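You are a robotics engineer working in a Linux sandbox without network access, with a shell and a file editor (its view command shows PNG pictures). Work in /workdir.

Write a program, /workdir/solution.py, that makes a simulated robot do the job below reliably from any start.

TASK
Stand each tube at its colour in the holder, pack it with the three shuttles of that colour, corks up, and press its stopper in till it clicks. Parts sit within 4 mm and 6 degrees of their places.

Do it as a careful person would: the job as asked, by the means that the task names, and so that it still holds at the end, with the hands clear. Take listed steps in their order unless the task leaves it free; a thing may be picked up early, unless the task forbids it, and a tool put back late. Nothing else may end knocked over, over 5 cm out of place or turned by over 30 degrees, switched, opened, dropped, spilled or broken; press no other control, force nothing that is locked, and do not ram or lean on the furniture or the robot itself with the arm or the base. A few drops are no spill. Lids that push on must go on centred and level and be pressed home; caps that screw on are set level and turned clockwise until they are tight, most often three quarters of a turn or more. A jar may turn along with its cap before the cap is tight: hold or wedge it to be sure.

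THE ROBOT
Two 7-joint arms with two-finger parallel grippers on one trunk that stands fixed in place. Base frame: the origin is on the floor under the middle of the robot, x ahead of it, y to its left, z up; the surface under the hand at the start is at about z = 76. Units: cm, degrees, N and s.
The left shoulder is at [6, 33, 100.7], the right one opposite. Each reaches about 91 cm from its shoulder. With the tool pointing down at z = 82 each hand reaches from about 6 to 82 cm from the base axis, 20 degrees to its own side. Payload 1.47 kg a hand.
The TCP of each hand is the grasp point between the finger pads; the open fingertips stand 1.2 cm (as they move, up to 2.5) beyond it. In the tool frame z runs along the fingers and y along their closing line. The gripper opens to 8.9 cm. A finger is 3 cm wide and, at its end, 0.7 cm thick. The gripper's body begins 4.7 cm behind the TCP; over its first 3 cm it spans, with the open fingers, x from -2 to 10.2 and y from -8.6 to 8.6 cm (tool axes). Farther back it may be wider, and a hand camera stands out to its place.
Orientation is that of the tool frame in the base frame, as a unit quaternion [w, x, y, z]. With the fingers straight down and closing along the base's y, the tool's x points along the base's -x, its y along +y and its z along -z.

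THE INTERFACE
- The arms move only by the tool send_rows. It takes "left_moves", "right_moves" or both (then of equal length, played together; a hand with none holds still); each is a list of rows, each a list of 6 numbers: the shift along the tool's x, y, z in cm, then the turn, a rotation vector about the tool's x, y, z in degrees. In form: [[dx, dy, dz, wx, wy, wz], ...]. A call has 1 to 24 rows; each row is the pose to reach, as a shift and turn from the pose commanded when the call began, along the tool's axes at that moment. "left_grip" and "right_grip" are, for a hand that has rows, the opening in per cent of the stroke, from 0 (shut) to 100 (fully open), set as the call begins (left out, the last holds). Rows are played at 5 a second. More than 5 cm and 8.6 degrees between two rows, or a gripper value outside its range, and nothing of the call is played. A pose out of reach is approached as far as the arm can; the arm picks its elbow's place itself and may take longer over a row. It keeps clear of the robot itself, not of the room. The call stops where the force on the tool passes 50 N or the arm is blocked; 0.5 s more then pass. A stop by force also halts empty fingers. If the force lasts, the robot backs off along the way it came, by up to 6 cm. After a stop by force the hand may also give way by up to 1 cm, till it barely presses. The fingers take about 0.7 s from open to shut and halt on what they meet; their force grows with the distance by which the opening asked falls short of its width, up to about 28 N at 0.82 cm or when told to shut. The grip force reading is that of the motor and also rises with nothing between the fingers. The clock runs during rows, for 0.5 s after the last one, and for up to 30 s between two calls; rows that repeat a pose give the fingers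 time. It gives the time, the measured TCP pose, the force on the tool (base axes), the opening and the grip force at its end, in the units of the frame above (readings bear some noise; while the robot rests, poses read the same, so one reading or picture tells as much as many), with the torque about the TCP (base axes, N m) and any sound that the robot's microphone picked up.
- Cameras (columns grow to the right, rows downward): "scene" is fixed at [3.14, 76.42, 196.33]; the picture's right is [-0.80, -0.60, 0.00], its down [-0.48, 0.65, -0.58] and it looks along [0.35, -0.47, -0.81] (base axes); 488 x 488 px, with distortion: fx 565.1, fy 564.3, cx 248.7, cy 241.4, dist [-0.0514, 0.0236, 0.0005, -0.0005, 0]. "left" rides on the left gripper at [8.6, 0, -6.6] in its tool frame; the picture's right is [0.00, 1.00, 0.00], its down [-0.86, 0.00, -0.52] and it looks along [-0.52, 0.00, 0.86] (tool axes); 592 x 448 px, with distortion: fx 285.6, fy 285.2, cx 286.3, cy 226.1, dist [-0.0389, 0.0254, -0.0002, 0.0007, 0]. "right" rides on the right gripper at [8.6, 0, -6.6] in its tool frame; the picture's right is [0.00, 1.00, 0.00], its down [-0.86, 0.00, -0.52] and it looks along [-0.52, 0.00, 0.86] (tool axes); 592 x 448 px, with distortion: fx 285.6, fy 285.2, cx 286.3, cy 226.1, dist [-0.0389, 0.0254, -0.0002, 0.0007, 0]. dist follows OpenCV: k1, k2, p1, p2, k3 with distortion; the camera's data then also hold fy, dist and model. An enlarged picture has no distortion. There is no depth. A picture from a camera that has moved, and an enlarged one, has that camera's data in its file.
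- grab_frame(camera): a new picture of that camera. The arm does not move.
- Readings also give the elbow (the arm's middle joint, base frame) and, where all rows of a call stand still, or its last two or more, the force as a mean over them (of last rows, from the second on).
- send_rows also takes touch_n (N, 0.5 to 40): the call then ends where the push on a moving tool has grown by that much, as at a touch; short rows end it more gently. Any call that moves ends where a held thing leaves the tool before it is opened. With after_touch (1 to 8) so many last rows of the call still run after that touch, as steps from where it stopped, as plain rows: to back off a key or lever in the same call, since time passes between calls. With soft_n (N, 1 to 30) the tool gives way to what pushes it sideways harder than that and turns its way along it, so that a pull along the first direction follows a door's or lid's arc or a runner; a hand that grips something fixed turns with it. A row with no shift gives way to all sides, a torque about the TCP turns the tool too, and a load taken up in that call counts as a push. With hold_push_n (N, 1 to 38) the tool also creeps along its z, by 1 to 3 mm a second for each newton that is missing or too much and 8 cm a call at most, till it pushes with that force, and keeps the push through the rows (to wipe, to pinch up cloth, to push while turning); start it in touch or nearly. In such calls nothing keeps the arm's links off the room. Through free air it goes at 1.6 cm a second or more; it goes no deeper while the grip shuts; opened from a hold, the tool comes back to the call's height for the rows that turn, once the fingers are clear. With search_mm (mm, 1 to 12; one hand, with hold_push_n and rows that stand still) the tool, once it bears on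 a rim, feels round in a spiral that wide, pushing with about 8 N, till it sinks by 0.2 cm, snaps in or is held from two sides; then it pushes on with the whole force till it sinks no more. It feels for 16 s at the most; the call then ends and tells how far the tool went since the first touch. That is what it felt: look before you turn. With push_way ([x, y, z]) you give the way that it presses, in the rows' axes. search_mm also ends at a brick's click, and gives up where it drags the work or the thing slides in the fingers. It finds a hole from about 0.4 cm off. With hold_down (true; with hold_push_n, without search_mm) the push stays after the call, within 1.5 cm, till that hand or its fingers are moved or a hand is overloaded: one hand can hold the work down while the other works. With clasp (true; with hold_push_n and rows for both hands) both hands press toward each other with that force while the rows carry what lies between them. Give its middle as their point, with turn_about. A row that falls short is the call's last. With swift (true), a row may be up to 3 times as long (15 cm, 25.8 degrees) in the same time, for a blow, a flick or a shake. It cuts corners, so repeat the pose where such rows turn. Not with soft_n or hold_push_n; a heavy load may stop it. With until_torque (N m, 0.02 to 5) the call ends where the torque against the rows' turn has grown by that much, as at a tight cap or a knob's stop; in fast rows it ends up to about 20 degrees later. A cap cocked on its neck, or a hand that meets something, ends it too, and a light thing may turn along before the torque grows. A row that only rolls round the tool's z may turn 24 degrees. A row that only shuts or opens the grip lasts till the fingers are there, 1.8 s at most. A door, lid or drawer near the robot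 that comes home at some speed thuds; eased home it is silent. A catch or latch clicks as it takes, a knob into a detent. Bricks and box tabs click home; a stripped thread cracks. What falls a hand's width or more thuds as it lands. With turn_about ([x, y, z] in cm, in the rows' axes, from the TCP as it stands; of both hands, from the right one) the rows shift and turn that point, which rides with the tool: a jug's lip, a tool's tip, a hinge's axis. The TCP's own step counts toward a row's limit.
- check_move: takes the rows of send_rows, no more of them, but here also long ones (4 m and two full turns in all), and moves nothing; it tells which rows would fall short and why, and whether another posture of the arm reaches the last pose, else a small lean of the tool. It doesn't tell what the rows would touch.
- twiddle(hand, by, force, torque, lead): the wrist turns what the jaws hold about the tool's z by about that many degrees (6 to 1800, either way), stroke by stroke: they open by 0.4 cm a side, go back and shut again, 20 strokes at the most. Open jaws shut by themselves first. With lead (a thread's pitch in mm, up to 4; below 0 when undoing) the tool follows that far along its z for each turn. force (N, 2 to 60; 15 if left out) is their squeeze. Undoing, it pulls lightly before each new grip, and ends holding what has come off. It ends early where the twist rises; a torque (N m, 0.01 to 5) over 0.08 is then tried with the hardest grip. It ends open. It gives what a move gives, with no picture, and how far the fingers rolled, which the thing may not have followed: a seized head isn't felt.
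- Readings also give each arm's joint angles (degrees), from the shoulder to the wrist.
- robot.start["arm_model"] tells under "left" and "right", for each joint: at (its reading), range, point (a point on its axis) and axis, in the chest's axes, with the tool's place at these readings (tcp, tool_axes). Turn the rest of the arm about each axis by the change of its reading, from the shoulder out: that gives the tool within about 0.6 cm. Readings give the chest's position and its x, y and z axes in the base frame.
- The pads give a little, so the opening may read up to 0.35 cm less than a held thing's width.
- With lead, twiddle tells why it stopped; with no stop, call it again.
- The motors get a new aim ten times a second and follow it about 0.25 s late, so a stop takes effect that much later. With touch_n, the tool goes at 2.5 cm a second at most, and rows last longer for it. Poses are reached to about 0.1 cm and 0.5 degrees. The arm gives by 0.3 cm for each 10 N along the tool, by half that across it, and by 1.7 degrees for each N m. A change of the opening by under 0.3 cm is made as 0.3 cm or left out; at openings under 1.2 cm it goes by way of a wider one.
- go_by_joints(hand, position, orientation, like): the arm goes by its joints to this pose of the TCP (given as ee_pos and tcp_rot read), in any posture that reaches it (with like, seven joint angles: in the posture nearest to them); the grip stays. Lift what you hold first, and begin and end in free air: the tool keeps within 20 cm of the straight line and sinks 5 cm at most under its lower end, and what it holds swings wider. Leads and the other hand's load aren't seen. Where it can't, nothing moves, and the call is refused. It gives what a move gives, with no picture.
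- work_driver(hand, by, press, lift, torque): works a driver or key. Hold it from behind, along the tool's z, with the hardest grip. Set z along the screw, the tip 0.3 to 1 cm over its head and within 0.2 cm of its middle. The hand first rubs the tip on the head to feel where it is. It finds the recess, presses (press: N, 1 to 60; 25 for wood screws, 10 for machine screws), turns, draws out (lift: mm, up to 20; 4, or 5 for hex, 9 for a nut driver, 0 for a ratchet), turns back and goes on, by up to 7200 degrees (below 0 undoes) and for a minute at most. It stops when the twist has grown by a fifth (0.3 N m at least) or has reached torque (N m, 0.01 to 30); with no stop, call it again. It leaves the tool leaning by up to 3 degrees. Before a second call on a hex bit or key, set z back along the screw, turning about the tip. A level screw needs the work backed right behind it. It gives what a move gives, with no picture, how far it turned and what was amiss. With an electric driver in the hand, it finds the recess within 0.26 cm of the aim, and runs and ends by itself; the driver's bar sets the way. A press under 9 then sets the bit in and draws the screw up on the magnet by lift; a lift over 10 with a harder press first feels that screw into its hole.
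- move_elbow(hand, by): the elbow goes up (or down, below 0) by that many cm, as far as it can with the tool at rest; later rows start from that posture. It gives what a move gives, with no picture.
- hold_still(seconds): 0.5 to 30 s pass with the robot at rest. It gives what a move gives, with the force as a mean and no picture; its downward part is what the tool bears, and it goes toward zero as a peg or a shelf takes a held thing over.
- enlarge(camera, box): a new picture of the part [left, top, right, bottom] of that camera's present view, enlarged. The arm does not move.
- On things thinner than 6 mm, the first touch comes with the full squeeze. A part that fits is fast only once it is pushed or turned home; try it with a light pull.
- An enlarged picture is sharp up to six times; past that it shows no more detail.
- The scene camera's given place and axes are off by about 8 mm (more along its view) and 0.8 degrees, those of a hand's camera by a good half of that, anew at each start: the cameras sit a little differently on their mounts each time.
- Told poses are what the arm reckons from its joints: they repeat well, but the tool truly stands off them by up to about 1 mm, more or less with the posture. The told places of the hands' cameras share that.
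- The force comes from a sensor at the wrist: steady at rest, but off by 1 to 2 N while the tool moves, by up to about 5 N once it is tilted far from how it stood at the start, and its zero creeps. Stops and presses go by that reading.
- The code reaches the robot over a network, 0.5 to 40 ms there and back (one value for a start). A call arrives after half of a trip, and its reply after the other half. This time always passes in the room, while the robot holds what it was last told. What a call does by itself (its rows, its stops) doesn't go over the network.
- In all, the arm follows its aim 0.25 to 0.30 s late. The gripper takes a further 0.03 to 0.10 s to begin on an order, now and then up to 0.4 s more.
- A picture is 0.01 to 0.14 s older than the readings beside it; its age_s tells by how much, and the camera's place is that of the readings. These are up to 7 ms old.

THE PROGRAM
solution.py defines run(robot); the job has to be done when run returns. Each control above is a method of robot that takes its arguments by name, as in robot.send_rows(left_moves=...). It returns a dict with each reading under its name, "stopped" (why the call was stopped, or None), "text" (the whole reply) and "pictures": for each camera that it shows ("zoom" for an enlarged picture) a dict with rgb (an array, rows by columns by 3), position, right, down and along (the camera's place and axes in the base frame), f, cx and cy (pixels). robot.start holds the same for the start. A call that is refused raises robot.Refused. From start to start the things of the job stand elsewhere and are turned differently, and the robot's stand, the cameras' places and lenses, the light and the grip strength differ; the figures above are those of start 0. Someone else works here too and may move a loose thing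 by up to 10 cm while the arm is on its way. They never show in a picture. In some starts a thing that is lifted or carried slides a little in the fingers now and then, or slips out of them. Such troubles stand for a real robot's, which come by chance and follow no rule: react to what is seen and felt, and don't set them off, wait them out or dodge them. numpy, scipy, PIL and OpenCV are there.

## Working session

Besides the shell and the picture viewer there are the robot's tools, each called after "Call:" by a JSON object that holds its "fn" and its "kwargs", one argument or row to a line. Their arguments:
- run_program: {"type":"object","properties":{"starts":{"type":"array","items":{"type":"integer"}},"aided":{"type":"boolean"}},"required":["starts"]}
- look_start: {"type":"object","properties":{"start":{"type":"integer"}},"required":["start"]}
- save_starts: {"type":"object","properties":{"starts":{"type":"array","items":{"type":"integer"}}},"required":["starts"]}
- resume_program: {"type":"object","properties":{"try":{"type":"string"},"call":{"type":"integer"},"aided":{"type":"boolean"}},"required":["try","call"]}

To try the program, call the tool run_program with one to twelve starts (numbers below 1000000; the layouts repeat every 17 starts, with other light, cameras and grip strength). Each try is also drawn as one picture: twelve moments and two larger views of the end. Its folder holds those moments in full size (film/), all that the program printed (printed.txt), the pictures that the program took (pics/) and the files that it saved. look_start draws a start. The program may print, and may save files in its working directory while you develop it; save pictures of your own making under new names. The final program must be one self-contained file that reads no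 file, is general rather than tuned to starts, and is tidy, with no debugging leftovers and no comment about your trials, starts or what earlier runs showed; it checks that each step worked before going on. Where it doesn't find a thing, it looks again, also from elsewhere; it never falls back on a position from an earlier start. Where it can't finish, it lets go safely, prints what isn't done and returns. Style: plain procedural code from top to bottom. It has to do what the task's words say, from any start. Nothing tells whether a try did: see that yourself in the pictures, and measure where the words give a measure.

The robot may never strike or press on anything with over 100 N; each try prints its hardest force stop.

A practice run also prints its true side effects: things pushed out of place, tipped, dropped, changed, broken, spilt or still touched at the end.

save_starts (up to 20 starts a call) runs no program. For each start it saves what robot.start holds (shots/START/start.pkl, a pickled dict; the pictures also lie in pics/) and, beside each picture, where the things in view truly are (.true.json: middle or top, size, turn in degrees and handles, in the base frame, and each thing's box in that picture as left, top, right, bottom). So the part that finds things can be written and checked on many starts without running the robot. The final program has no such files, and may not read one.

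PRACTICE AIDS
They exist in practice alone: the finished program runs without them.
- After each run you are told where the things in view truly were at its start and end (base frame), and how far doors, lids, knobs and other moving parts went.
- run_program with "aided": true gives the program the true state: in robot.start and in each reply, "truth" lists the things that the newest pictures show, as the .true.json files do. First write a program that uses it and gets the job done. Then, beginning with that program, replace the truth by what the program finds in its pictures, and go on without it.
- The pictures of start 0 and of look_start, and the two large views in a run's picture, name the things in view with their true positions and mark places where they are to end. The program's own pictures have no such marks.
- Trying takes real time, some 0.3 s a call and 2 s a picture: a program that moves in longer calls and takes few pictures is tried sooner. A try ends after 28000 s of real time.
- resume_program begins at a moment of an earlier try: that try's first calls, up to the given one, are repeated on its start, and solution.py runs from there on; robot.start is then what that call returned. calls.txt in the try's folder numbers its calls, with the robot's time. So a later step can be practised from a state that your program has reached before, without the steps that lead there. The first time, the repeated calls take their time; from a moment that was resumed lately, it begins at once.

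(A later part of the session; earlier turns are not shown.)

```bash
cd /workdir; ls; ls runs | tail -30; wc -l src/*; cat src/a_head.py src/b_vision.py
```

```text
__pycache__
dev
pics
runs
shots
solution.py
src
start0
view
005_start3
006_start3
007_start0
007_start1
007_start2
007_start4
008_start0
008_start1
008_start10
008_start11
008_start13
008_start15
008_start2
008_start4
008_start5
008_start6
008_start7
008_start9
009_start0
009_start1
009_start2
009_start3
009_start4
009_start5
009_start6
009_start7
010_start0
011_start0
011_start3
011_start9
   52 src/a_head.py
  263 src/b_vision.py
  161 src/c_find.py
  208 src/d_motion.py
  242 src/e_job.py
   53 src/z_dev.py
  979 total
import cv2
import numpy as np
from scipy.ndimage import maximum_filter
from scipy.optimize import least_squares
from scipy.spatial.transform import Rotation

UP = np.array([0.0, 0.0, 1.0])
TABLE, BOARD, HOLDER_TOP = 76.0, 76.8, 79.6
COLOURS = ("red", "green", "blue")

# Each part is a solid of revolution. Heights run along its axis from its origin: the middle of the
# tube's mouth, of the cork's dome, of the stopper's top face, of the socket's mouth. An outline is
# made of rings (height, radius, weight), walls (two heights and radii) and a dome (radius).
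SHAPES = {
    "tube": dict(
        profile=[(-15.2, 3.5), (0, 3.5)],
        rings=[(0, 3.5, 1.0), (0, 3.2, 1.0), (-15.2, 3.5, 0.5)],
        walls=[(-15.0, 3.5, -0.5, 3.5)], dome=0),
    "rim": dict(profile=[(-1, 0), (0, 0)], rings=[(0, 3.5, 1.0), (0, 3.2, 1.0)], walls=[], dome=0),
    "shuttle": dict(
        profile=[(-7.25, 3.02), (-1.0, 1.2), (-0.95, 1.26), (0.05, 1.26), (0.5, 1.16), (0.9, 0.89), (1.27, 0)],
        rings=[(-7.25, 3.02, 1.0), (0.05, 1.27, 0.5), (-0.95, 1.26, 0.2)],
        walls=[(-6.6, 2.94, -3.0, 1.89), (-0.9, 1.26, 0, 1.26)], dome=1.27),
    "cork": dict(profile=[(-1, 0), (0, 0)], rings=[(0.05, 1.27, 0.5)], walls=[], dome=1.27),
    "stopper": dict(
        profile=[(-0.2, 3.5), (0, 3.5), (0.01, 1.18), (1.35, 1.18)],
        rings=[(0, 3.5, 1.0), (1.33, 1.17, 0.7), (0.02, 1.18, 0.3)],
        walls=[(0.2, 1.18, 1.2, 1.18)], dome=0),
    "socket": dict(profile=[(-1, 0), (0, 0)], rings=[(-0.1, 3.62, 1.0)], walls=[], dome=0),
}
FOOT = {"tube": 15.2, "shuttle": 7.4, "stopper": 1.0}
MARKS = {"tube": (3.5, 3.2), "rim": (3.5, 3.2), "shuttle": (1.3,), "stopper": (3.5,), "socket": (3.65,)}
SURE = {"tube": 0.45, "shuttle": 0.45, "stopper": 0.42, "socket": 0.52}
RIM = HOLDER_TOP - 2.4 + FOOT["tube"]
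CORKS = [RIM - 14.8 + FOOT["shuttle"] + 2.5 * layer for layer in range(3)]

SHOULDER = {"left": np.array([6, 33, 100.7]), "right": np.array([6, -33, 100.7])}
SIDE = {"left": 1, "right": -1}
SURVEY = [(42, 40, 110, 0, 20), (58, 44, 110, 30, 35), (64, 26, 110, -5, 30), (60, 4, 108, -20, 40),
          (48, 14, 110, -40, 25)]
CLEAR = 96.0

# How each part is taken: the hand's usual pitch, the openings (%) before and in the grip, and its width.
GRIPS = {
    "tube": dict(pitch=28, wide=95, shut=74, width=6.9),
    "shuttle": dict(pitch=33, wide=50, shut=24, width=2.5),
    "stopper": dict(pitch=25, wide=48, shut=0, width=2.4),
}


class Setback(Exception):
    """A step didn't come out as it should."""


# ---------------------------------------------------------------- cameras

def unit(v):
    return v / np.maximum(np.linalg.norm(v, axis=-1, keepdims=True), 1e-9)


def camera(picture, mount):
    """The camera that took a picture, with the mount's error (shift, turn) taken out."""
    u, _, vt = np.linalg.svd(np.column_stack([picture["right"], picture["down"], picture["along"]]))
    axes = u @ vt
    return dict(
        at=np.array(picture["position"]) + axes @ mount[:3],
        axes=axes @ Rotation.from_rotvec(mount[3:]).as_matrix(),
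        focal=np.array([picture["f"], picture.get("fy", picture["f"])], float),
        middle=np.array([picture["cx"], picture["cy"]], float),
        dist=np.array(picture.get("dist", np.zeros(5)), float),
        rgb=picture["rgb"])


def project(view, points):
    q = (points - view["at"]) @ view["axes"]
    depth = np.maximum(q[..., 2], 1e-3)
    x, y = np.clip(q[..., 0] / depth, -3, 3), np.clip(q[..., 1] / depth, -3, 3)
    k1, k2, p1, p2, k3 = view["dist"]
    r = x * x + y * y
    near = np.minimum(r, 2.5)
    gain = 1 + near * (k1 + near * (k2 + near * k3))
    u = x * gain + 2 * p1 * x * y + p2 * (r + 2 * x * x)
    v = y * gain + 2 * p2 * x * y + p1 * (r + 2 * y * y)
    return np.stack([u, v], -1) * view["focal"] + view["middle"]


def sample(image, pixels):
    """The image's values at these pixels; zero outside it."""
    flat = pixels.reshape(-1, 2).astype(np.float32)
    padded = np.pad(flat, ((0, -len(flat) % 256), (0, 0))).reshape(-1, 256, 2)
    values = cv2.remap(image, padded, None, cv2.INTER_LINEAR)
    return values.reshape(padded.shape[0] * 256, -1)[:len(flat)].reshape(pixels.shape[:-1] + image.shape[2:])


def edge_field(rgb, blur):
    """Per pixel: the edge's energy along twice its direction (two values), and in all."""
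    smooth = cv2.GaussianBlur(rgb.astype(np.float32), (0, 0), blur)
    gx = cv2.Scharr(smooth, cv2.CV_32F, 1, 0, scale=1 / 32)
    gy = cv2.Scharr(smooth, cv2.CV_32F, 0, 1, scale=1 / 32)
    xx, yy, xy = (gx * gx).sum(2), (gy * gy).sum(2), (gx * gy).sum(2)
    floor = (0.035 * cv2.GaussianBlur(smooth.mean(2), (0, 0), 4) + 1.2) ** 2 / blur ** 2
    return np.dstack([xx - yy, 2 * xy, xx + yy]) / floor[..., None]


def finger_reach(opening):
    return 1.2 + np.sqrt(5.5 ** 2 - (opening / 2 - 0.9) ** 2) - 4.2


def finger_boxes(opening):
    """The fingers and their links as boxes (low corner, high corner) in the tool frame."""
    tip, face = finger_reach(opening), opening / 2
    boxes = [((-1.5, face, tip - 3.8), (1.5, face + 0.7, tip)),
             ((-0.8, face, tip - 5.0), (0.8, face + 1.4, tip - 1.2)),
             ((-1.5, face, tip - 6.0), (1.5, face + 2.2, tip - 3.8)),
             ((-1.0, face, -6.0), (1.0, face + 4.6, tip - 5.0))]
    return boxes + [((a[0], -b[1], a[2]), (b[0], -a[1], b[2])) for a, b in boxes]


def box_points(low, high, pitch):
    steps = [np.linspace(a, b, int(np.ceil((b - a) / pitch)) + 1) for a, b in zip(low, high)]
    return np.stack(np.meshgrid(*steps), -1).reshape(-1, 3)


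def make_view(picture, mount, tcp, frame, opening):
    """A camera with its edge fields and, per pixel, how far it sees before the hand is in the way."""
    view = dict(camera(picture, mount), tcp=tcp, frame=frame)
    sees = np.full(view["rgb"].shape[:2], 200, np.float32)
    slices = []
    for low, high in finger_boxes(opening) + [((-2, -5, -5.5), (3, 5, -4.5))]:
        for z in np.linspace(low[2], high[2], 7)[:-1]:
            points = tcp + box_points((*low[:2], z), (*high[:2], z + (high[2] - low[2]) / 6), 1.5) @ frame.T
            slices.append((np.linalg.norm(points - view["at"], axis=1).min(), project(view, points)))
    for distance, pixels in sorted(slices, key=lambda piece: -piece[0]):
        cv2.fillConvexPoly(sees, cv2.convexHull(np.round(pixels).astype(np.int32)), float(distance + 0.4))
    margin = 2 * int(view["focal"][0] / 110) + 1
    view["sees"] = cv2.erode(sees, np.ones((margin, margin)), borderValue=0)
    view["edges"] = edge_field(view["rgb"], 1.0)
    blurred = edge_field(view["rgb"], view["focal"][0] / 150)
    for name, field in (("fine", view["edges"]), ("coarse", blurred)):
        view[name] = field[..., :2] / (field[..., 2:] + 1)
    return view


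def in_sight(view, points, pixels):
    return sample(view["sees"], pixels) > np.linalg.norm(points - view["at"], axis=-1)


def calibrate(pictures):
    """The mount's error that makes the table's pattern agree between these pictures, or None."""
    sift, spots = cv2.SIFT_create(1500, contrastThreshold=0.02), []
    for picture in pictures:
        view = camera(picture, np.zeros(6))
        keys, marks = sift.detectAndCompute(cv2.cvtColor(view["rgb"], cv2.COLOR_RGB2GRAY), None)
        if len(keys) < 20:
            continue
        (fx, fy), (cx, cy) = view["focal"], view["middle"]
        pixels = np.array([key.pt for key in keys]).reshape(-1, 1, 2) - 0.25
        flat = cv2.undistortPoints(pixels, np.array([[fx, 0, cx], [0, fy, cy], [0, 0, 1]]), view["dist"])
        spots.append((picture, np.c_[flat[:, 0], np.ones(len(keys))], marks))

    def on_table(picture, rays, mount):
        view = camera(picture, mount)
        rays = rays @ view["axes"].T
        return view["at"][:2] + rays[:, :2] * (TABLE - view["at"][2]) / rays[:, 2:]

    pairs = []
    for i, (first, rays_a, marks_a) in enumerate(spots):
        for second, rays_b, marks_b in spots[:i]:
            matches = cv2.BFMatcher().knnMatch(marks_a, marks_b, k=2)
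            matches = [m for m, rival in matches if m.distance < 0.75 * rival.distance]
            a, b = rays_a[[m.queryIdx for m in matches]], rays_b[[m.trainIdx for m in matches]]
            gap = on_table(first, a, np.zeros(6)) - on_table(second, b, np.zeros(6))
            close = np.linalg.norm(gap, axis=1) < 2.5
            if close.sum() >= 20:
                flat = cv2.findHomography(a[close, :2], b[close, :2], cv2.RANSAC, 0.0035)[1][:, 0] > 0
                pairs.append((first, a[close][flat], second, b[close][flat]))
    if len(pairs) < 4:
        return None

    def gaps(mount):
        parts = [on_table(p, a, mount) - on_table(q, b, mount) for p, a, q, b in pairs]
        return np.concatenate(parts).ravel() * 38 / (38 - mount[2])

    return least_squares(gaps, np.zeros(6), loss="soft_l1", f_scale=0.05).x


# ---------------------------------------------------------------- outlines

def outline(kind, view, places, axes, density=1.0):
    """For each pose: points on the part's outline, their tangents and weights (zero where hidden)."""
    shape = SHAPES[kind]
    rise = ((view["at"] - places) * axes).sum(1, keepdims=True)
    out = view["at"] - places - rise * axes + 1e-4
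    off = np.linalg.norm(out, axis=1, keepdims=True)
    local = np.stack([out / off, np.cross(axes, out / off), axes], 1)
    pieces = []

    def add(point, tangent, weight):
        columns = np.broadcast_arrays(*point, *tangent, weight, off)
        pieces.append(np.stack(columns[:7], -1))

    for height, radius, weight in shape["rings"]:
        t = np.linspace(0, 2 * np.pi, int(density * (20 + 8 * radius)), endpoint=False)
        add((radius * np.cos(t), radius * np.sin(t), height), (-np.sin(t), np.cos(t), 0), weight)
    for h1, r1, h2, r2 in shape["walls"]:
        slope = (r2 - r1) / (h2 - h1)
        cos = (r1 + slope * (rise - h1)) / off
        height = np.linspace(h1, h2, int(density * min(2 + 2 * (h2 - h1), 14)))
        radius = r1 + slope * (height - h1)
        for side in (-1, 1):
            sin = side * np.sqrt(np.maximum(1 - cos ** 2, 0))
            add((radius * cos, radius * sin, height), (slope * cos, slope * sin, 1),
                np.clip(2 - 2 * abs(cos), 0, 1))
    if shape["dome"]:
        far = np.hypot(off, rise)
        lift, wide = shape["dome"] ** 2 / far, shape["dome"] * np.sqrt(1 - (shape["dome"] / far) ** 2)
        vx, vz = off / far, rise / far
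        t = np.linspace(0, 2 * np.pi, int(density * 40), endpoint=False)
        height = lift * vz + wide * vx * np.cos(t)
        add((lift * vx - wide * vz * np.cos(t), wide * np.sin(t), height),
            (vz * np.sin(t), np.cos(t), -vx * np.sin(t)), 1.0 * (height > -0.05))
    points, tangents, weights = np.split(np.concatenate(pieces, 1), [3, 6], -1)
    sight = unit(np.stack([off, 0 * off, rise], -1) - points)
    path = points[:, :, None] + sight[:, :, None] * np.array([0.15, 0.4, 1, 2, 4, 6, 7, 8, 12])[:, None]
    solid = np.interp(path[..., 2], *np.transpose(shape["profile"]), left=0, right=0)
    hidden = (np.hypot(path[..., 0], path[..., 1]) < solid - 0.02).any(2)
    return places[:, None] + points @ local, tangents @ local, weights[..., 0] * ~hidden


def across(view, points, tangents):
    """Pixels of outline points and twice the direction across the outline there, as (cos, sin)."""
    pixels = project(view, points)
    tx, ty = np.moveaxis(unit(project(view, points + 0.02 * tangents) - pixels), -1, 0)
    return pixels, np.stack([ty * ty - tx * tx, -2 * tx * ty], -1)


def agreement(kind, views, places, axes, scale="fine"):
    """For each pose: how well the pictures' edges follow the outline, from about 0 (chance) to 1."""
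    places, axes = np.broadcast_arrays(np.atleast_2d(places), np.atleast_2d(axes))
    density = 1.0 if scale == "fine" else 0.5
    total, seen = 0, 0
    for view in views:
        points, tangents, weights = outline(kind, view, places, axes, density)
        pixels, normal = across(view, points, tangents)
        weights = weights * in_sight(view, points, pixels)
        total = total + (weights * (sample(view[scale], pixels) * normal).sum(-1)).sum(1)
        seen = seen + weights.sum(1)
    return total / (seen + 8 * density)


def refine(kind, views, place, axis, spread, reach=0.3, frame=np.eye(3)):
    """Fits a pose to the edges near its outline. Spread: how far it may be off along and about
    the frame's axes (three in cm, three in degrees)."""
    place, axis = np.array(place, float), np.array(axis, float)
    stiff = np.kron(np.eye(2), frame.T) / (np.array(spread) * np.repeat([1, np.pi / 180], 3))[:, None]
    moved, steps = np.zeros(6), np.linspace(-1, 1, 25)
    for width in np.geomspace(reach, 0.08, 6):
        rows, gaps, trust = [], [], []
        for view in views:
            points, tangents, weights = (v[0] for v in outline(kind, view, place[None], axis[None], 2))
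            sight = points - view["at"]
            pixel = np.linalg.norm(sight, axis=1) / view["focal"][0]
            normal = unit(np.cross(sight, tangents))
            span = np.maximum(1.5 * width, 2.5 * pixel)
            pixels = project(view, points[:, None] + (span[:, None] * steps)[..., None] * normal[:, None])
            energy = (sample(view["edges"], pixels)[..., :2] * across(view, points, tangents)[1][:, None]).sum(-1)
            before, here, after = energy[:, :-4], energy[:, 2:-2], energy[:, 4:]
            peak = (here >= energy[:, 1:-3]) & (here >= energy[:, 3:-1]) & (here > 0.1)
            merit = peak * np.sqrt(abs(here) / (abs(here) + 6)) * np.exp(-2 * steps[2:-2] ** 2)
            best = np.arange(len(points)), merit.argmax(1)
            bend = np.maximum(2 * here[best] - before[best] - after[best], 1e-6)
            gaps.append(span * (steps[2:-2][best[1]] + np.clip((after[best] - before[best]) / bend, -1, 1) / 12))
            rows.append(np.c_[normal, np.cross(points - place, normal)])
            strong = peak[best] * abs(here[best]) / (abs(here[best]) + 1)
            trust.append(weights * strong * in_sight(view, points, pixels[:, 12]) / (0.1 ** 2 + (2 * pixel) ** 2))
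        rows, gaps, trust = map(np.concatenate, (rows, gaps, trust))
        step = np.zeros(6)
        for _ in range(4):
            weight = trust / (1 + ((gaps - rows @ step) / (0.5 * width)) ** 2) ** 2
            step = np.linalg.solve((rows.T * weight) @ rows + stiff.T @ stiff,
                                   (rows.T * weight) @ gaps - stiff.T @ stiff @ moved)
        moved += step
        place, axis = place + step[:3], Rotation.from_rotvec(step[3:]).apply(axis)
    return place, axis


def ring_map(views, middle, half, radii, pitch=0.125):
    """Over a level square: how well the edges follow rings of these radii round each spot."""
    x, y = (m + np.arange(-h, h + pitch / 2, pitch) for m, h in zip(middle, np.broadcast_to(half, 2) + radii[0]))
    spots = np.stack(np.broadcast_arrays(x[None], y[:, None], middle[2]), -1)
    n = int(radii[0] / pitch) + 3
    kx, ky = np.meshgrid(*[np.arange(-n, n + 1) * pitch] * 2)
    r = np.hypot(kx, ky) + 1e-6
    ring = sum(np.exp(-0.5 * ((r - radius) / 0.09) ** 2) for radius in radii)
    ring /= ring.sum()
    total, seen = 0, 0
    for view in views:
        pixels = project(view, spots)
        free = np.float32(in_sight(view, spots, pixels) & (unit(view["at"] - spots)[..., 2] > 0.6))
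        if free.any():
            field = edge_field(sample(view["rgb"], pixels), 1.0)
            field = field[..., :2] * (free / (field[..., 2] + 1))[..., None]
            total = total + cv2.filter2D(field[..., 0], -1, ring * (kx * kx - ky * ky) / r ** 2)
            total = total + cv2.filter2D(field[..., 1], -1, ring * 2 * kx * ky / r ** 2)
            seen = seen + cv2.filter2D(free, -1, ring)
    score = np.zeros(spots.shape[:2]) + total / (seen + 0.5)
    edge = int(radii[0] / pitch)
    return spots[edge:-edge, edge:-edge], score[edge:-edge, edge:-edge]


def ring_peaks(views, middle, half, radii, count):
    spots, score = ring_map(views, middle, half, radii)
    peaks = (score == maximum_filter(score, 13)) & (score > 0.08)
    order = np.argsort(-score[peaks])[:count]
    return spots[peaks][order], score[peaks][order]
```

```bash
cd /workdir; cat src/c_find.py src/d_motion.py
```

```text
# ---------------------------------------------------------------- finding the parts

def square_to(axis):
    first = unit(np.cross(axis, [0.31, 0.95, 0.07]))
    return first, np.cross(axis, first)


def fan(axis, widest, step):
    """Directions up to so many degrees off an axis, about a step apart."""
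    first, second = square_to(axis)
    found = [np.array([axis], float)]
    for tilt in np.radians(np.arange(step, widest + 0.1, step)):
        t = np.linspace(0, 2 * np.pi, max(int(360 * np.sin(tilt) / step), 1), endpoint=False)[:, None]
        found.append(np.cos(tilt) * axis + np.sin(tilt) * (np.cos(t) * first + np.sin(t) * second))
    return np.concatenate(found)


def lean(axis, towards=UP):
    return np.degrees(np.arccos(np.clip(axis @ towards, -1, 1)))


def shares(views, place, axis, low, high):
    """Of a strip of a part's surface, given by its two edges (height, radius): the shares that
    look red, green, blue and pale."""
    first, second = square_to(axis)
    t = np.linspace(0, 2 * np.pi, 36, endpoint=False)[:, None]
    out = np.cos(t) * first + np.sin(t) * second
    strip = np.linspace(low, high, 5)
    points = place + strip[:, :1, None] * axis + strip[:, 1:, None] * out
    normals = unit((high[0] - low[0]) * out + (low[1] - high[1]) * axis)
    sums, seen = np.zeros(4), 1e-6
    for view in views:
        sight = view["at"] - points
        pixels = project(view, points)
        weight = np.maximum((unit(sight) * normals).sum(-1) - 0.15, 0) * in_sight(view, points, pixels)
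        weight = weight * view["focal"][0] / np.linalg.norm(sight, axis=-1)
        rgb = (sample(view["rgb"], pixels).astype(np.float32) + 2) / 257
        hue, vivid, bright = np.moveaxis(cv2.cvtColor(rgb, cv2.COLOR_RGB2HSV), -1, 0)
        looks = [((hue < 12) | (hue > 335)) & (vivid > 0.42), (abs(hue - 122) < 62) & (vivid > 0.2),
                 (abs(hue - 240) < 35) & (vivid > 0.28), (vivid < 0.35) & (bright > 0.15)]
        sums += (weight * looks).sum((1, 2))
        seen += weight.sum()
    return sums / seen


def judge(kind, views, place, axis):
    """A part at this pose: its colour, and a score from its outline and its surface together."""
    if kind == "tube":
        tint = shares(views, place, axis, (-5, 3.5), (-1, 3.5))
        surface = 1 - shares(views, place, axis, (0, 3.42), (0, 3.28))[:3].sum()
    elif kind == "shuttle":
        tint = shares(views, place, axis, (-0.75, 1.28), (-0.25, 1.28))
        surface = shares(views, place, axis, (0.7, 1.07), (1.2, 0.4))[3]
    elif kind == "stopper":
        tint = np.zeros(4)
        surface = shares(views, place, axis, (0, 3.2), (0, 1.0))[3]
    else:
        tint = shares(views, place, axis, (-2.4, 2.5), (-2.4, 0.5))
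        surface = 2 * tint[:3].max()
    second, first = np.sort(tint[:3])[1:]
    colour = COLOURS[tint[:3].argmax()] if first > max(0.15, 2 * second) else None
    score = agreement(kind, views, place, axis)[0] * min(1.0, 0.3 + surface)
    return dict(kind=kind, place=place, axis=axis, colour=colour, score=score)


def best_fit(kind, views, places, axes, spread, frame=np.eye(3), tries=3):
    """Tries these poses, fits the few best that differ, and gives the fit that the edges bear out best."""
    places, axes = (v.reshape(-1, 3) for v in np.broadcast_arrays(places, axes))
    scores, fits = agreement(kind, views, places, axes, "coarse"), []
    for _ in range(min(tries, len(scores))):
        i = scores.argmax()
        fits.append(refine(kind, views, places[i], axes[i], spread, 0.3, frame))
        scores[np.linalg.norm(places - places[i], axis=1) + 5 * np.linalg.norm(axes - axes[i], axis=1) < 0.4] = -1
    place, axis = max(fits, key=lambda pose: agreement(kind, views, *pose)[0])
    if kind not in ("tube", "rim"):
        return place, axis
    # The rim's two edges are easily taken for one another.
    places = place + box_points((-0.4, -0.4, -0.6), (0.4, 0.4, 0.6), 0.2)
    for i in np.argsort(-agreement(kind, views, places, axis, "coarse"))[:3]:
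        fits.append(refine(kind, views, places[i], axis, spread, 0.15, frame))
    return max(fits, key=lambda pose: agreement(kind, views, *pose)[0])


def facing(views, spot, count=5):
    """The views that show a spot best."""
    patch = spot + box_points((-2, -2, 0), (2, 2, 0), 2)
    worth = [in_sight(view, patch, project(view, patch)).mean() * max(unit(view["at"] - spot)[2] - 0.5, 0)
             for view in views]
    return [views[i] for i in np.argsort(worth)[::-1][:count] if worth[i] > 0.03]


def fit_standing(kind, views, spot):
    """The best pose of a part that stands, or leans on a board's edge, near this spot."""
    if kind == "socket":
        return judge(kind, views, *refine(kind, views, spot, UP, (0.5, 0.5, 0.05, 0.2, 0.2, 1), 0.4))
    sight = np.mean([(view["at"] - spot) / (view["at"] - spot)[2] for view in views], 0)
    places = spot + np.array([-0.7, -0.35, 0, 0.35])[:, None, None] * sight
    axes, tilt = {"tube": (UP, 1), "shuttle": (fan(UP, 15, 3), 5), "stopper": (fan(UP, 16, 8), 8)}[kind]
    return judge(kind, views, *best_fit(kind, views, places, axes, (0.5, 0.5, 0.4, tilt, tilt, 1), tries=2))


def find_standing(kind, views, middle, half, count):
    """The standing parts of a kind in a level square, the surest first."""
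    found = []
    for spot in ring_peaks(views, middle, half, MARKS[kind], count)[0]:
        if facing(views, spot):
            found.append(fit_standing(kind, facing(views, spot), spot))
    return distinct([part for part in found if part["score"] > SURE[kind]])


def distinct(parts):
    kept = []
    for part in sorted(parts, key=lambda part: -part["score"]):
        room = 2.0 if part["kind"] == "shuttle" else 5.0
        if all(np.linalg.norm(part["place"] - other["place"]) > room for other in kept):
            kept.append(part)
    return kept


def blot_out(view, kind, place, axis):
    """The view without what this part covers."""
    first, second = square_to(axis)
    t = np.linspace(0, 2 * np.pi, 36)[:, None]
    points = [place + h * axis + (r + 0.1) * (np.cos(t) * first + np.sin(t) * second)
              for h, r in SHAPES[kind]["profile"]]
    sees = view["sees"].copy()
    cv2.fillConvexPoly(sees, cv2.convexHull(project(view, np.concatenate(points)).astype(np.int32)), 0)
    return dict(view, sees=sees)


def fit_held(kind, view, held, swing=24):
    """A part's pose in the tool frame, and its score. It may have slid or swung between the pads."""
    tcp, frame = view["tcp"], view["frame"]
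    place, axis = tcp + frame @ held[0], frame @ held[1]
    own = np.column_stack([np.cross(frame[:, 1], axis), frame[:, 1], axis])
    angles = np.radians(np.arange(-swing, swing + 1, 3))[:, None, None]
    shifts = box_points((-0.6, 0, -1.2), (0.6, 0, 0.6), 0.3) @ own.T
    spread = (0.4, 0.15, 0.4, 1.5, 1 + swing / 6, 1)
    top = "rim" if kind == "tube" else kind
    fits = [refine(top, [view], place, axis, spread, 0.15, own),
            best_fit(top, [view], place + shifts[::2], axis, spread, own, 2),
            best_fit(top, [view], place + shifts, np.cos(angles) * axis + np.sin(angles) * own[:, 0], spread, own)]
    scores = [agreement(top, [view], *pose)[0] for pose in fits]
    best = np.argmax(np.array(scores) - [0, 0.02, 0.04])
    pose = fits[best]
    if kind == "tube":
        # The rim tells a large swing; the edge of the foot tells a small one.
        pose = refine(kind, [view], pose[0], axis if lean(pose[1], axis) < 2.6 else pose[1], spread, 0.25, own)
    return (frame.T @ (pose[0] - tcp), frame.T @ pose[1]), scores[best]


def count_corks(views, mouth):
    """How many shuttles a tube holds, from how deep the top cork is."""
    scores = []
    for height in CORKS:
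        places = np.array([mouth[0], mouth[1], height]) + box_points((-0.4, -0.4, 0), (0.4, 0.4, 0), 0.2)
        pose = best_fit("cork", views, places, UP, (0.3, 0.3, 0.1, 0.1, 0.1, 1), tries=1)
        scores.append(agreement("cork", views, *pose)[0] * (abs(pose[0][2] - height) < 0.8))
    return 1 + int(np.argmax(scores)) if max(scores) > 0.4 else 0


# ---------------------------------------------------------------- moving an arm

def hand_frame(heading, pitch):
    """The tool's axes with the fingers pitched forward from straight down and the camera ahead."""
    return Rotation.from_euler("ZY", [heading, -pitch], degrees=True).as_matrix() * [1, -1, -1]


def bearing(arm, place):
    off = place - SHOULDER[arm["hand"]]
    return np.degrees(np.arctan2(off[1], off[0]))


def turn_onto(start, goal):
    """The least turn that takes one direction to another."""
    return Rotation.from_rotvec(unit(np.cross(start, goal)) * np.radians(lean(start, goal))).as_matrix()


def reading(arm, name):
    return arm["reply"][arm["hand"] + "_" + name]


def measured(arm):
    frame = Rotation.from_quat(np.roll(reading(arm, "tcp_rot"), -1)).as_matrix()
    return np.array(reading(arm, "ee_pos"), float), frame


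def move(arm, *poses, grip=None, step=4.5, rest=1, **options):
    """Takes the tool through these poses. Tells whether it ended at a touch."""
    path, (at, axes) = [], arm["aim"]
    for place, frame in poses or [arm["aim"]]:
        twist = Rotation.from_matrix(axes.T @ frame).as_rotvec()
        count = int(np.ceil(max(np.linalg.norm(place - at) / step, np.linalg.norm(twist) / 0.14, 1)))
        for share in np.minimum(np.arange(1, count + rest + 1) / count, 1):
            path.append((at + share * (place - at), axes @ Rotation.from_rotvec(share * twist).as_matrix()))
        at, axes = place, frame
    if grip is not None:
        options[arm["hand"] + "_grip"] = grip
    for i in range(0, len(path), 20):
        at, axes = arm["aim"]
        options[arm["hand"] + "_moves"] = [
            (axes.T @ (place - at)).tolist() + Rotation.from_matrix(axes.T @ frame).as_rotvec(degrees=True).tolist()
            for place, frame in path[i:i + 20]]
        arm["reply"] = arm["robot"].send_rows(**options)
        arm["aim"] = path[i:i + 20][-1]
        stopped = arm["reply"]["stopped"]
        if stopped and "touch_n" in options and "row's line" in stopped:
            arm["aim"] = measured(arm)[0], axes
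            return True
        if stopped:
            arm["aim"] = measured(arm)
            raise Setback(stopped)
    return False


def shift(arm, by, **options):
    return move(arm, (arm["aim"][0] + by, arm["aim"][1]), **options)


def squeeze(arm, grip):
    move(arm, grip=grip, rest=3)


def travel(arm, place, frame, hang=3.5, grip=None):
    """Up, across and down to a pose, with what hangs so far under the TCP clear of the tubes. The
    way across keeps to the near side of the table."""
    start, axes = arm["aim"]
    height = max(CLEAR + hang, place[2])
    poses = [(np.array([start[0], start[1], height]), axes)] if start[2] < height - 1 else []
    if abs(place[1] - start[1]) > 12 and abs(place[0] - start[0]) > 4:
        near, far = sorted([start, place], key=lambda p: p[0])
        twist = Rotation.from_matrix(axes.T @ frame).as_rotvec() * (0.2 if far is start else 0.8)
        poses.append((np.array([near[0], far[1], height]), axes @ Rotation.from_rotvec(twist).as_matrix()))
    poses.append((np.array([place[0], place[1], height]), frame))
    if place[2] < height:
        poses.append((place, frame))
    move(arm, *poses, grip=grip)


def park(arm):
    x, y, z, heading, pitch = SURVEY[0]
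    travel(arm, np.array([x, y * SIDE[arm["hand"]], z], float), hand_frame(heading, pitch))


def unfold(robot, hand):
    """Brings an arm from its start to its parking place, with the camera ahead of the fingers."""
    arm = dict(robot=robot, hand=hand, reply=robot.start, mount=None, held=None)
    arm["aim"] = tcp, frame = measured(arm)
    lens = camera(robot.start["pictures"][hand], np.zeros(6))
    arm["lens"] = dict(lens, at=frame.T @ (lens["at"] - tcp), axes=frame.T @ lens["axes"])
    x, y, z, heading, pitch = SURVEY[0]
    place, turned = np.array([x, y * SIDE[hand], z], float), hand_frame(heading, pitch)
    move(arm, (np.array([tcp[0], tcp[1], z]), frame), (place, frame), grip=100)
    arm["reply"] = robot.go_by_joints(hand=hand, position=place.tolist(), like=[-10, -30, 0, 135, 0, 55, 0],
                                      orientation=np.roll(Rotation.from_matrix(turned).as_quat(), 1).tolist())
    arm["aim"] = place, turned
    return arm


def take_picture(arm, spots=None, room=0.0):
    """A picture with the tool's pose and opening; enlarged round these spots if there are any."""
    if spots is None:
        picture = arm["robot"].grab_frame(camera=arm["hand"])["pictures"][arm["hand"]]
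    else:
        tcp, frame = arm["aim"]
        points = np.concatenate([spot + box_points((-room, -room, 0), (room, room, 0), room) for spot in spots])
        pixels = project(arm["lens"], (points - tcp) @ frame)
        size = np.array(arm["lens"]["rgb"].shape[1::-1])
        half = np.minimum(max(np.ptp(pixels, axis=0).max() / 2 + 10, 80), size / 2).astype(int)
        middle = np.clip((pixels.min(0) + pixels.max(0)) / 2, half, size - half).astype(int)
        box = np.r_[middle - half, middle + half].tolist()
        picture = arm["robot"].enlarge(camera=arm["hand"], box=box)["pictures"]["zoom"]
    frame = camera(picture, np.zeros(6))["axes"] @ arm["lens"]["axes"].T
    return picture, picture["position"] - frame @ arm["lens"]["at"], frame, reading(arm, "opening")


def look(arm, *spots, room=4.5):
    picture, *tool = take_picture(arm, spots, room)
    return make_view(picture, arm["mount"], *tool)


# ---------------------------------------------------------------- choosing the hand's pose

def stretch(arm, tcp, frame):
    """How far the wrist would be from the shoulder."""
    out = tcp - 24.7 * frame[:, 2] - SHOULDER[arm["hand"]]
    return np.linalg.norm(out - 7.6 * unit(out - (out @ frame[:, 2]) * frame[:, 2]))


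def reachable(arm, frame, *places):
    return all(22 < stretch(arm, place, frame) < 62 for place in places)


def hand_points(opening):
    boxes = finger_boxes(opening)
    boxes += [((-2, -5, -14), (3, 5, -4.5)), ((-5.3, -1.8, -11.7), (-2, 1.8, -8.2)),
              ((3, -2.5, -9.7), (10.8, 2.5, -6.5)), ((-4.5, -4.5, -30), (4.5, 4.5, -14))]
    return np.concatenate([box_points(low, high, 1.6) for low, high in boxes])


def obstacles(job, leave_out=None):
    """What stands on the table, as upright cylinders: x, y, radius, top."""
    found = [(*place[:2], 6.5, HOLDER_TOP) for place in job["sockets"].values()]
    for part in job["parts"]:
        if part is not leave_out:
            profile = np.array(SHAPES[part["kind"]]["profile"])
            for height in np.linspace(profile[0, 0], profile[-1, 0], 8):
                middle, radius = part["place"] + height * part["axis"], np.interp(height, *profile.T)
                found.append((*middle[:2], radius, middle[2] + radius * np.hypot(*part["axis"][:2])))
    return np.array(found + [(0, 0, 0, 0)])


def clearance(points, cylinders):
    aside = np.hypot(points[:, :1] - cylinders[:, 0], points[:, 1:2] - cylinders[:, 1]) - cylinders[:, 2]
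    return np.maximum(aside, points[:, 2:] - cylinders[:, 3]).min()


def grip_offset(kind, pitch):
    """Where the part's origin and axis lie in the tool frame when it is taken at this pitch."""
    frame = hand_frame(0, pitch)
    if kind == "tube":
        return frame.T @ [0, 0, 0.8], frame.T @ UP
    corner = np.array([-1.5 * np.sign(pitch), 0, 2.5])
    return corner + frame.T @ [0.3 * np.sign(pitch), 0, 0.95 if kind == "shuttle" else -0.25], frame.T @ UP


def hand_pose(held, place, axis, heading):
    """The tool's pose that has a held part at this place, with the fingers along this heading."""
    pitch = np.degrees(np.arctan2(held[1][0], -held[1][2]))
    frame = hand_frame(heading, pitch)
    frame = turn_onto(UP, axis) @ turn_onto(frame @ held[1], UP) @ frame
    return place - frame @ held[0], frame


def best_heading(job, arm, kind, held, place, axis, leave_out):
    """The heading at which the hand reaches a place with most room round it, and what it costs."""
    hand = hand_points(GRIPS[kind]["wide"] * 0.089)
    cylinders = obstacles(job, leave_out)
    cylinders = cylinders[np.linalg.norm(cylinders[:, :2] - place[:2], axis=1) < 32]
    best = np.inf, None
    for swing in (0, 12, -12, 24, -24, 36, -36, 50, -50, 65, -65):
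        heading, cost = bearing(arm, place) + swing, abs(swing) / 30
        tcp, frame = hand_pose(held, place, axis, heading)
        high = np.array([tcp[0], tcp[1], max(CLEAR + FOOT[kind] + 1, tcp[2] + 9)])
        back = high - 8 * unit(frame[:, 0] * [1, 1, 0])
        if cost < best[0] and reachable(arm, frame, tcp, high, back):
            room = clearance(tcp + hand @ frame.T, cylinders) if len(cylinders) else np.inf
            if room > 0.1:
                best = min(best, (cost + 3 * max(1.2 - room, 0) ** 2, heading))
    return best


def plan_grip(job, part, goal, leave_out):
    """The arm, the part's pose in its hand and the headings for taking it and for putting it at the goal."""
    kind, plans = part["kind"], []
    for arm in job["arms"]:
        for change in (0, 5, -5, 10, -10, 15, 20, -15):
            held = grip_offset(kind, GRIPS[kind]["pitch"] + change)
            cost = abs(change) / 8 + max(-SIDE[arm["hand"]] * part["place"][1], 0) / 3
            if all(cost < plan[0] for plan in plans):
                taking = best_heading(job, arm, kind, held, part["place"], part["axis"], part)
                putting = best_heading(job, arm, kind, held, goal, UP, leave_out)
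                plans.append((cost + taking[0] + putting[0], arm, held, taking[1]))
    cost, *plan = min(plans, key=lambda plan: plan[0])
    if np.isinf(cost):
        raise Setback(f"no hand can take the {kind} to its place")
    return plan
```

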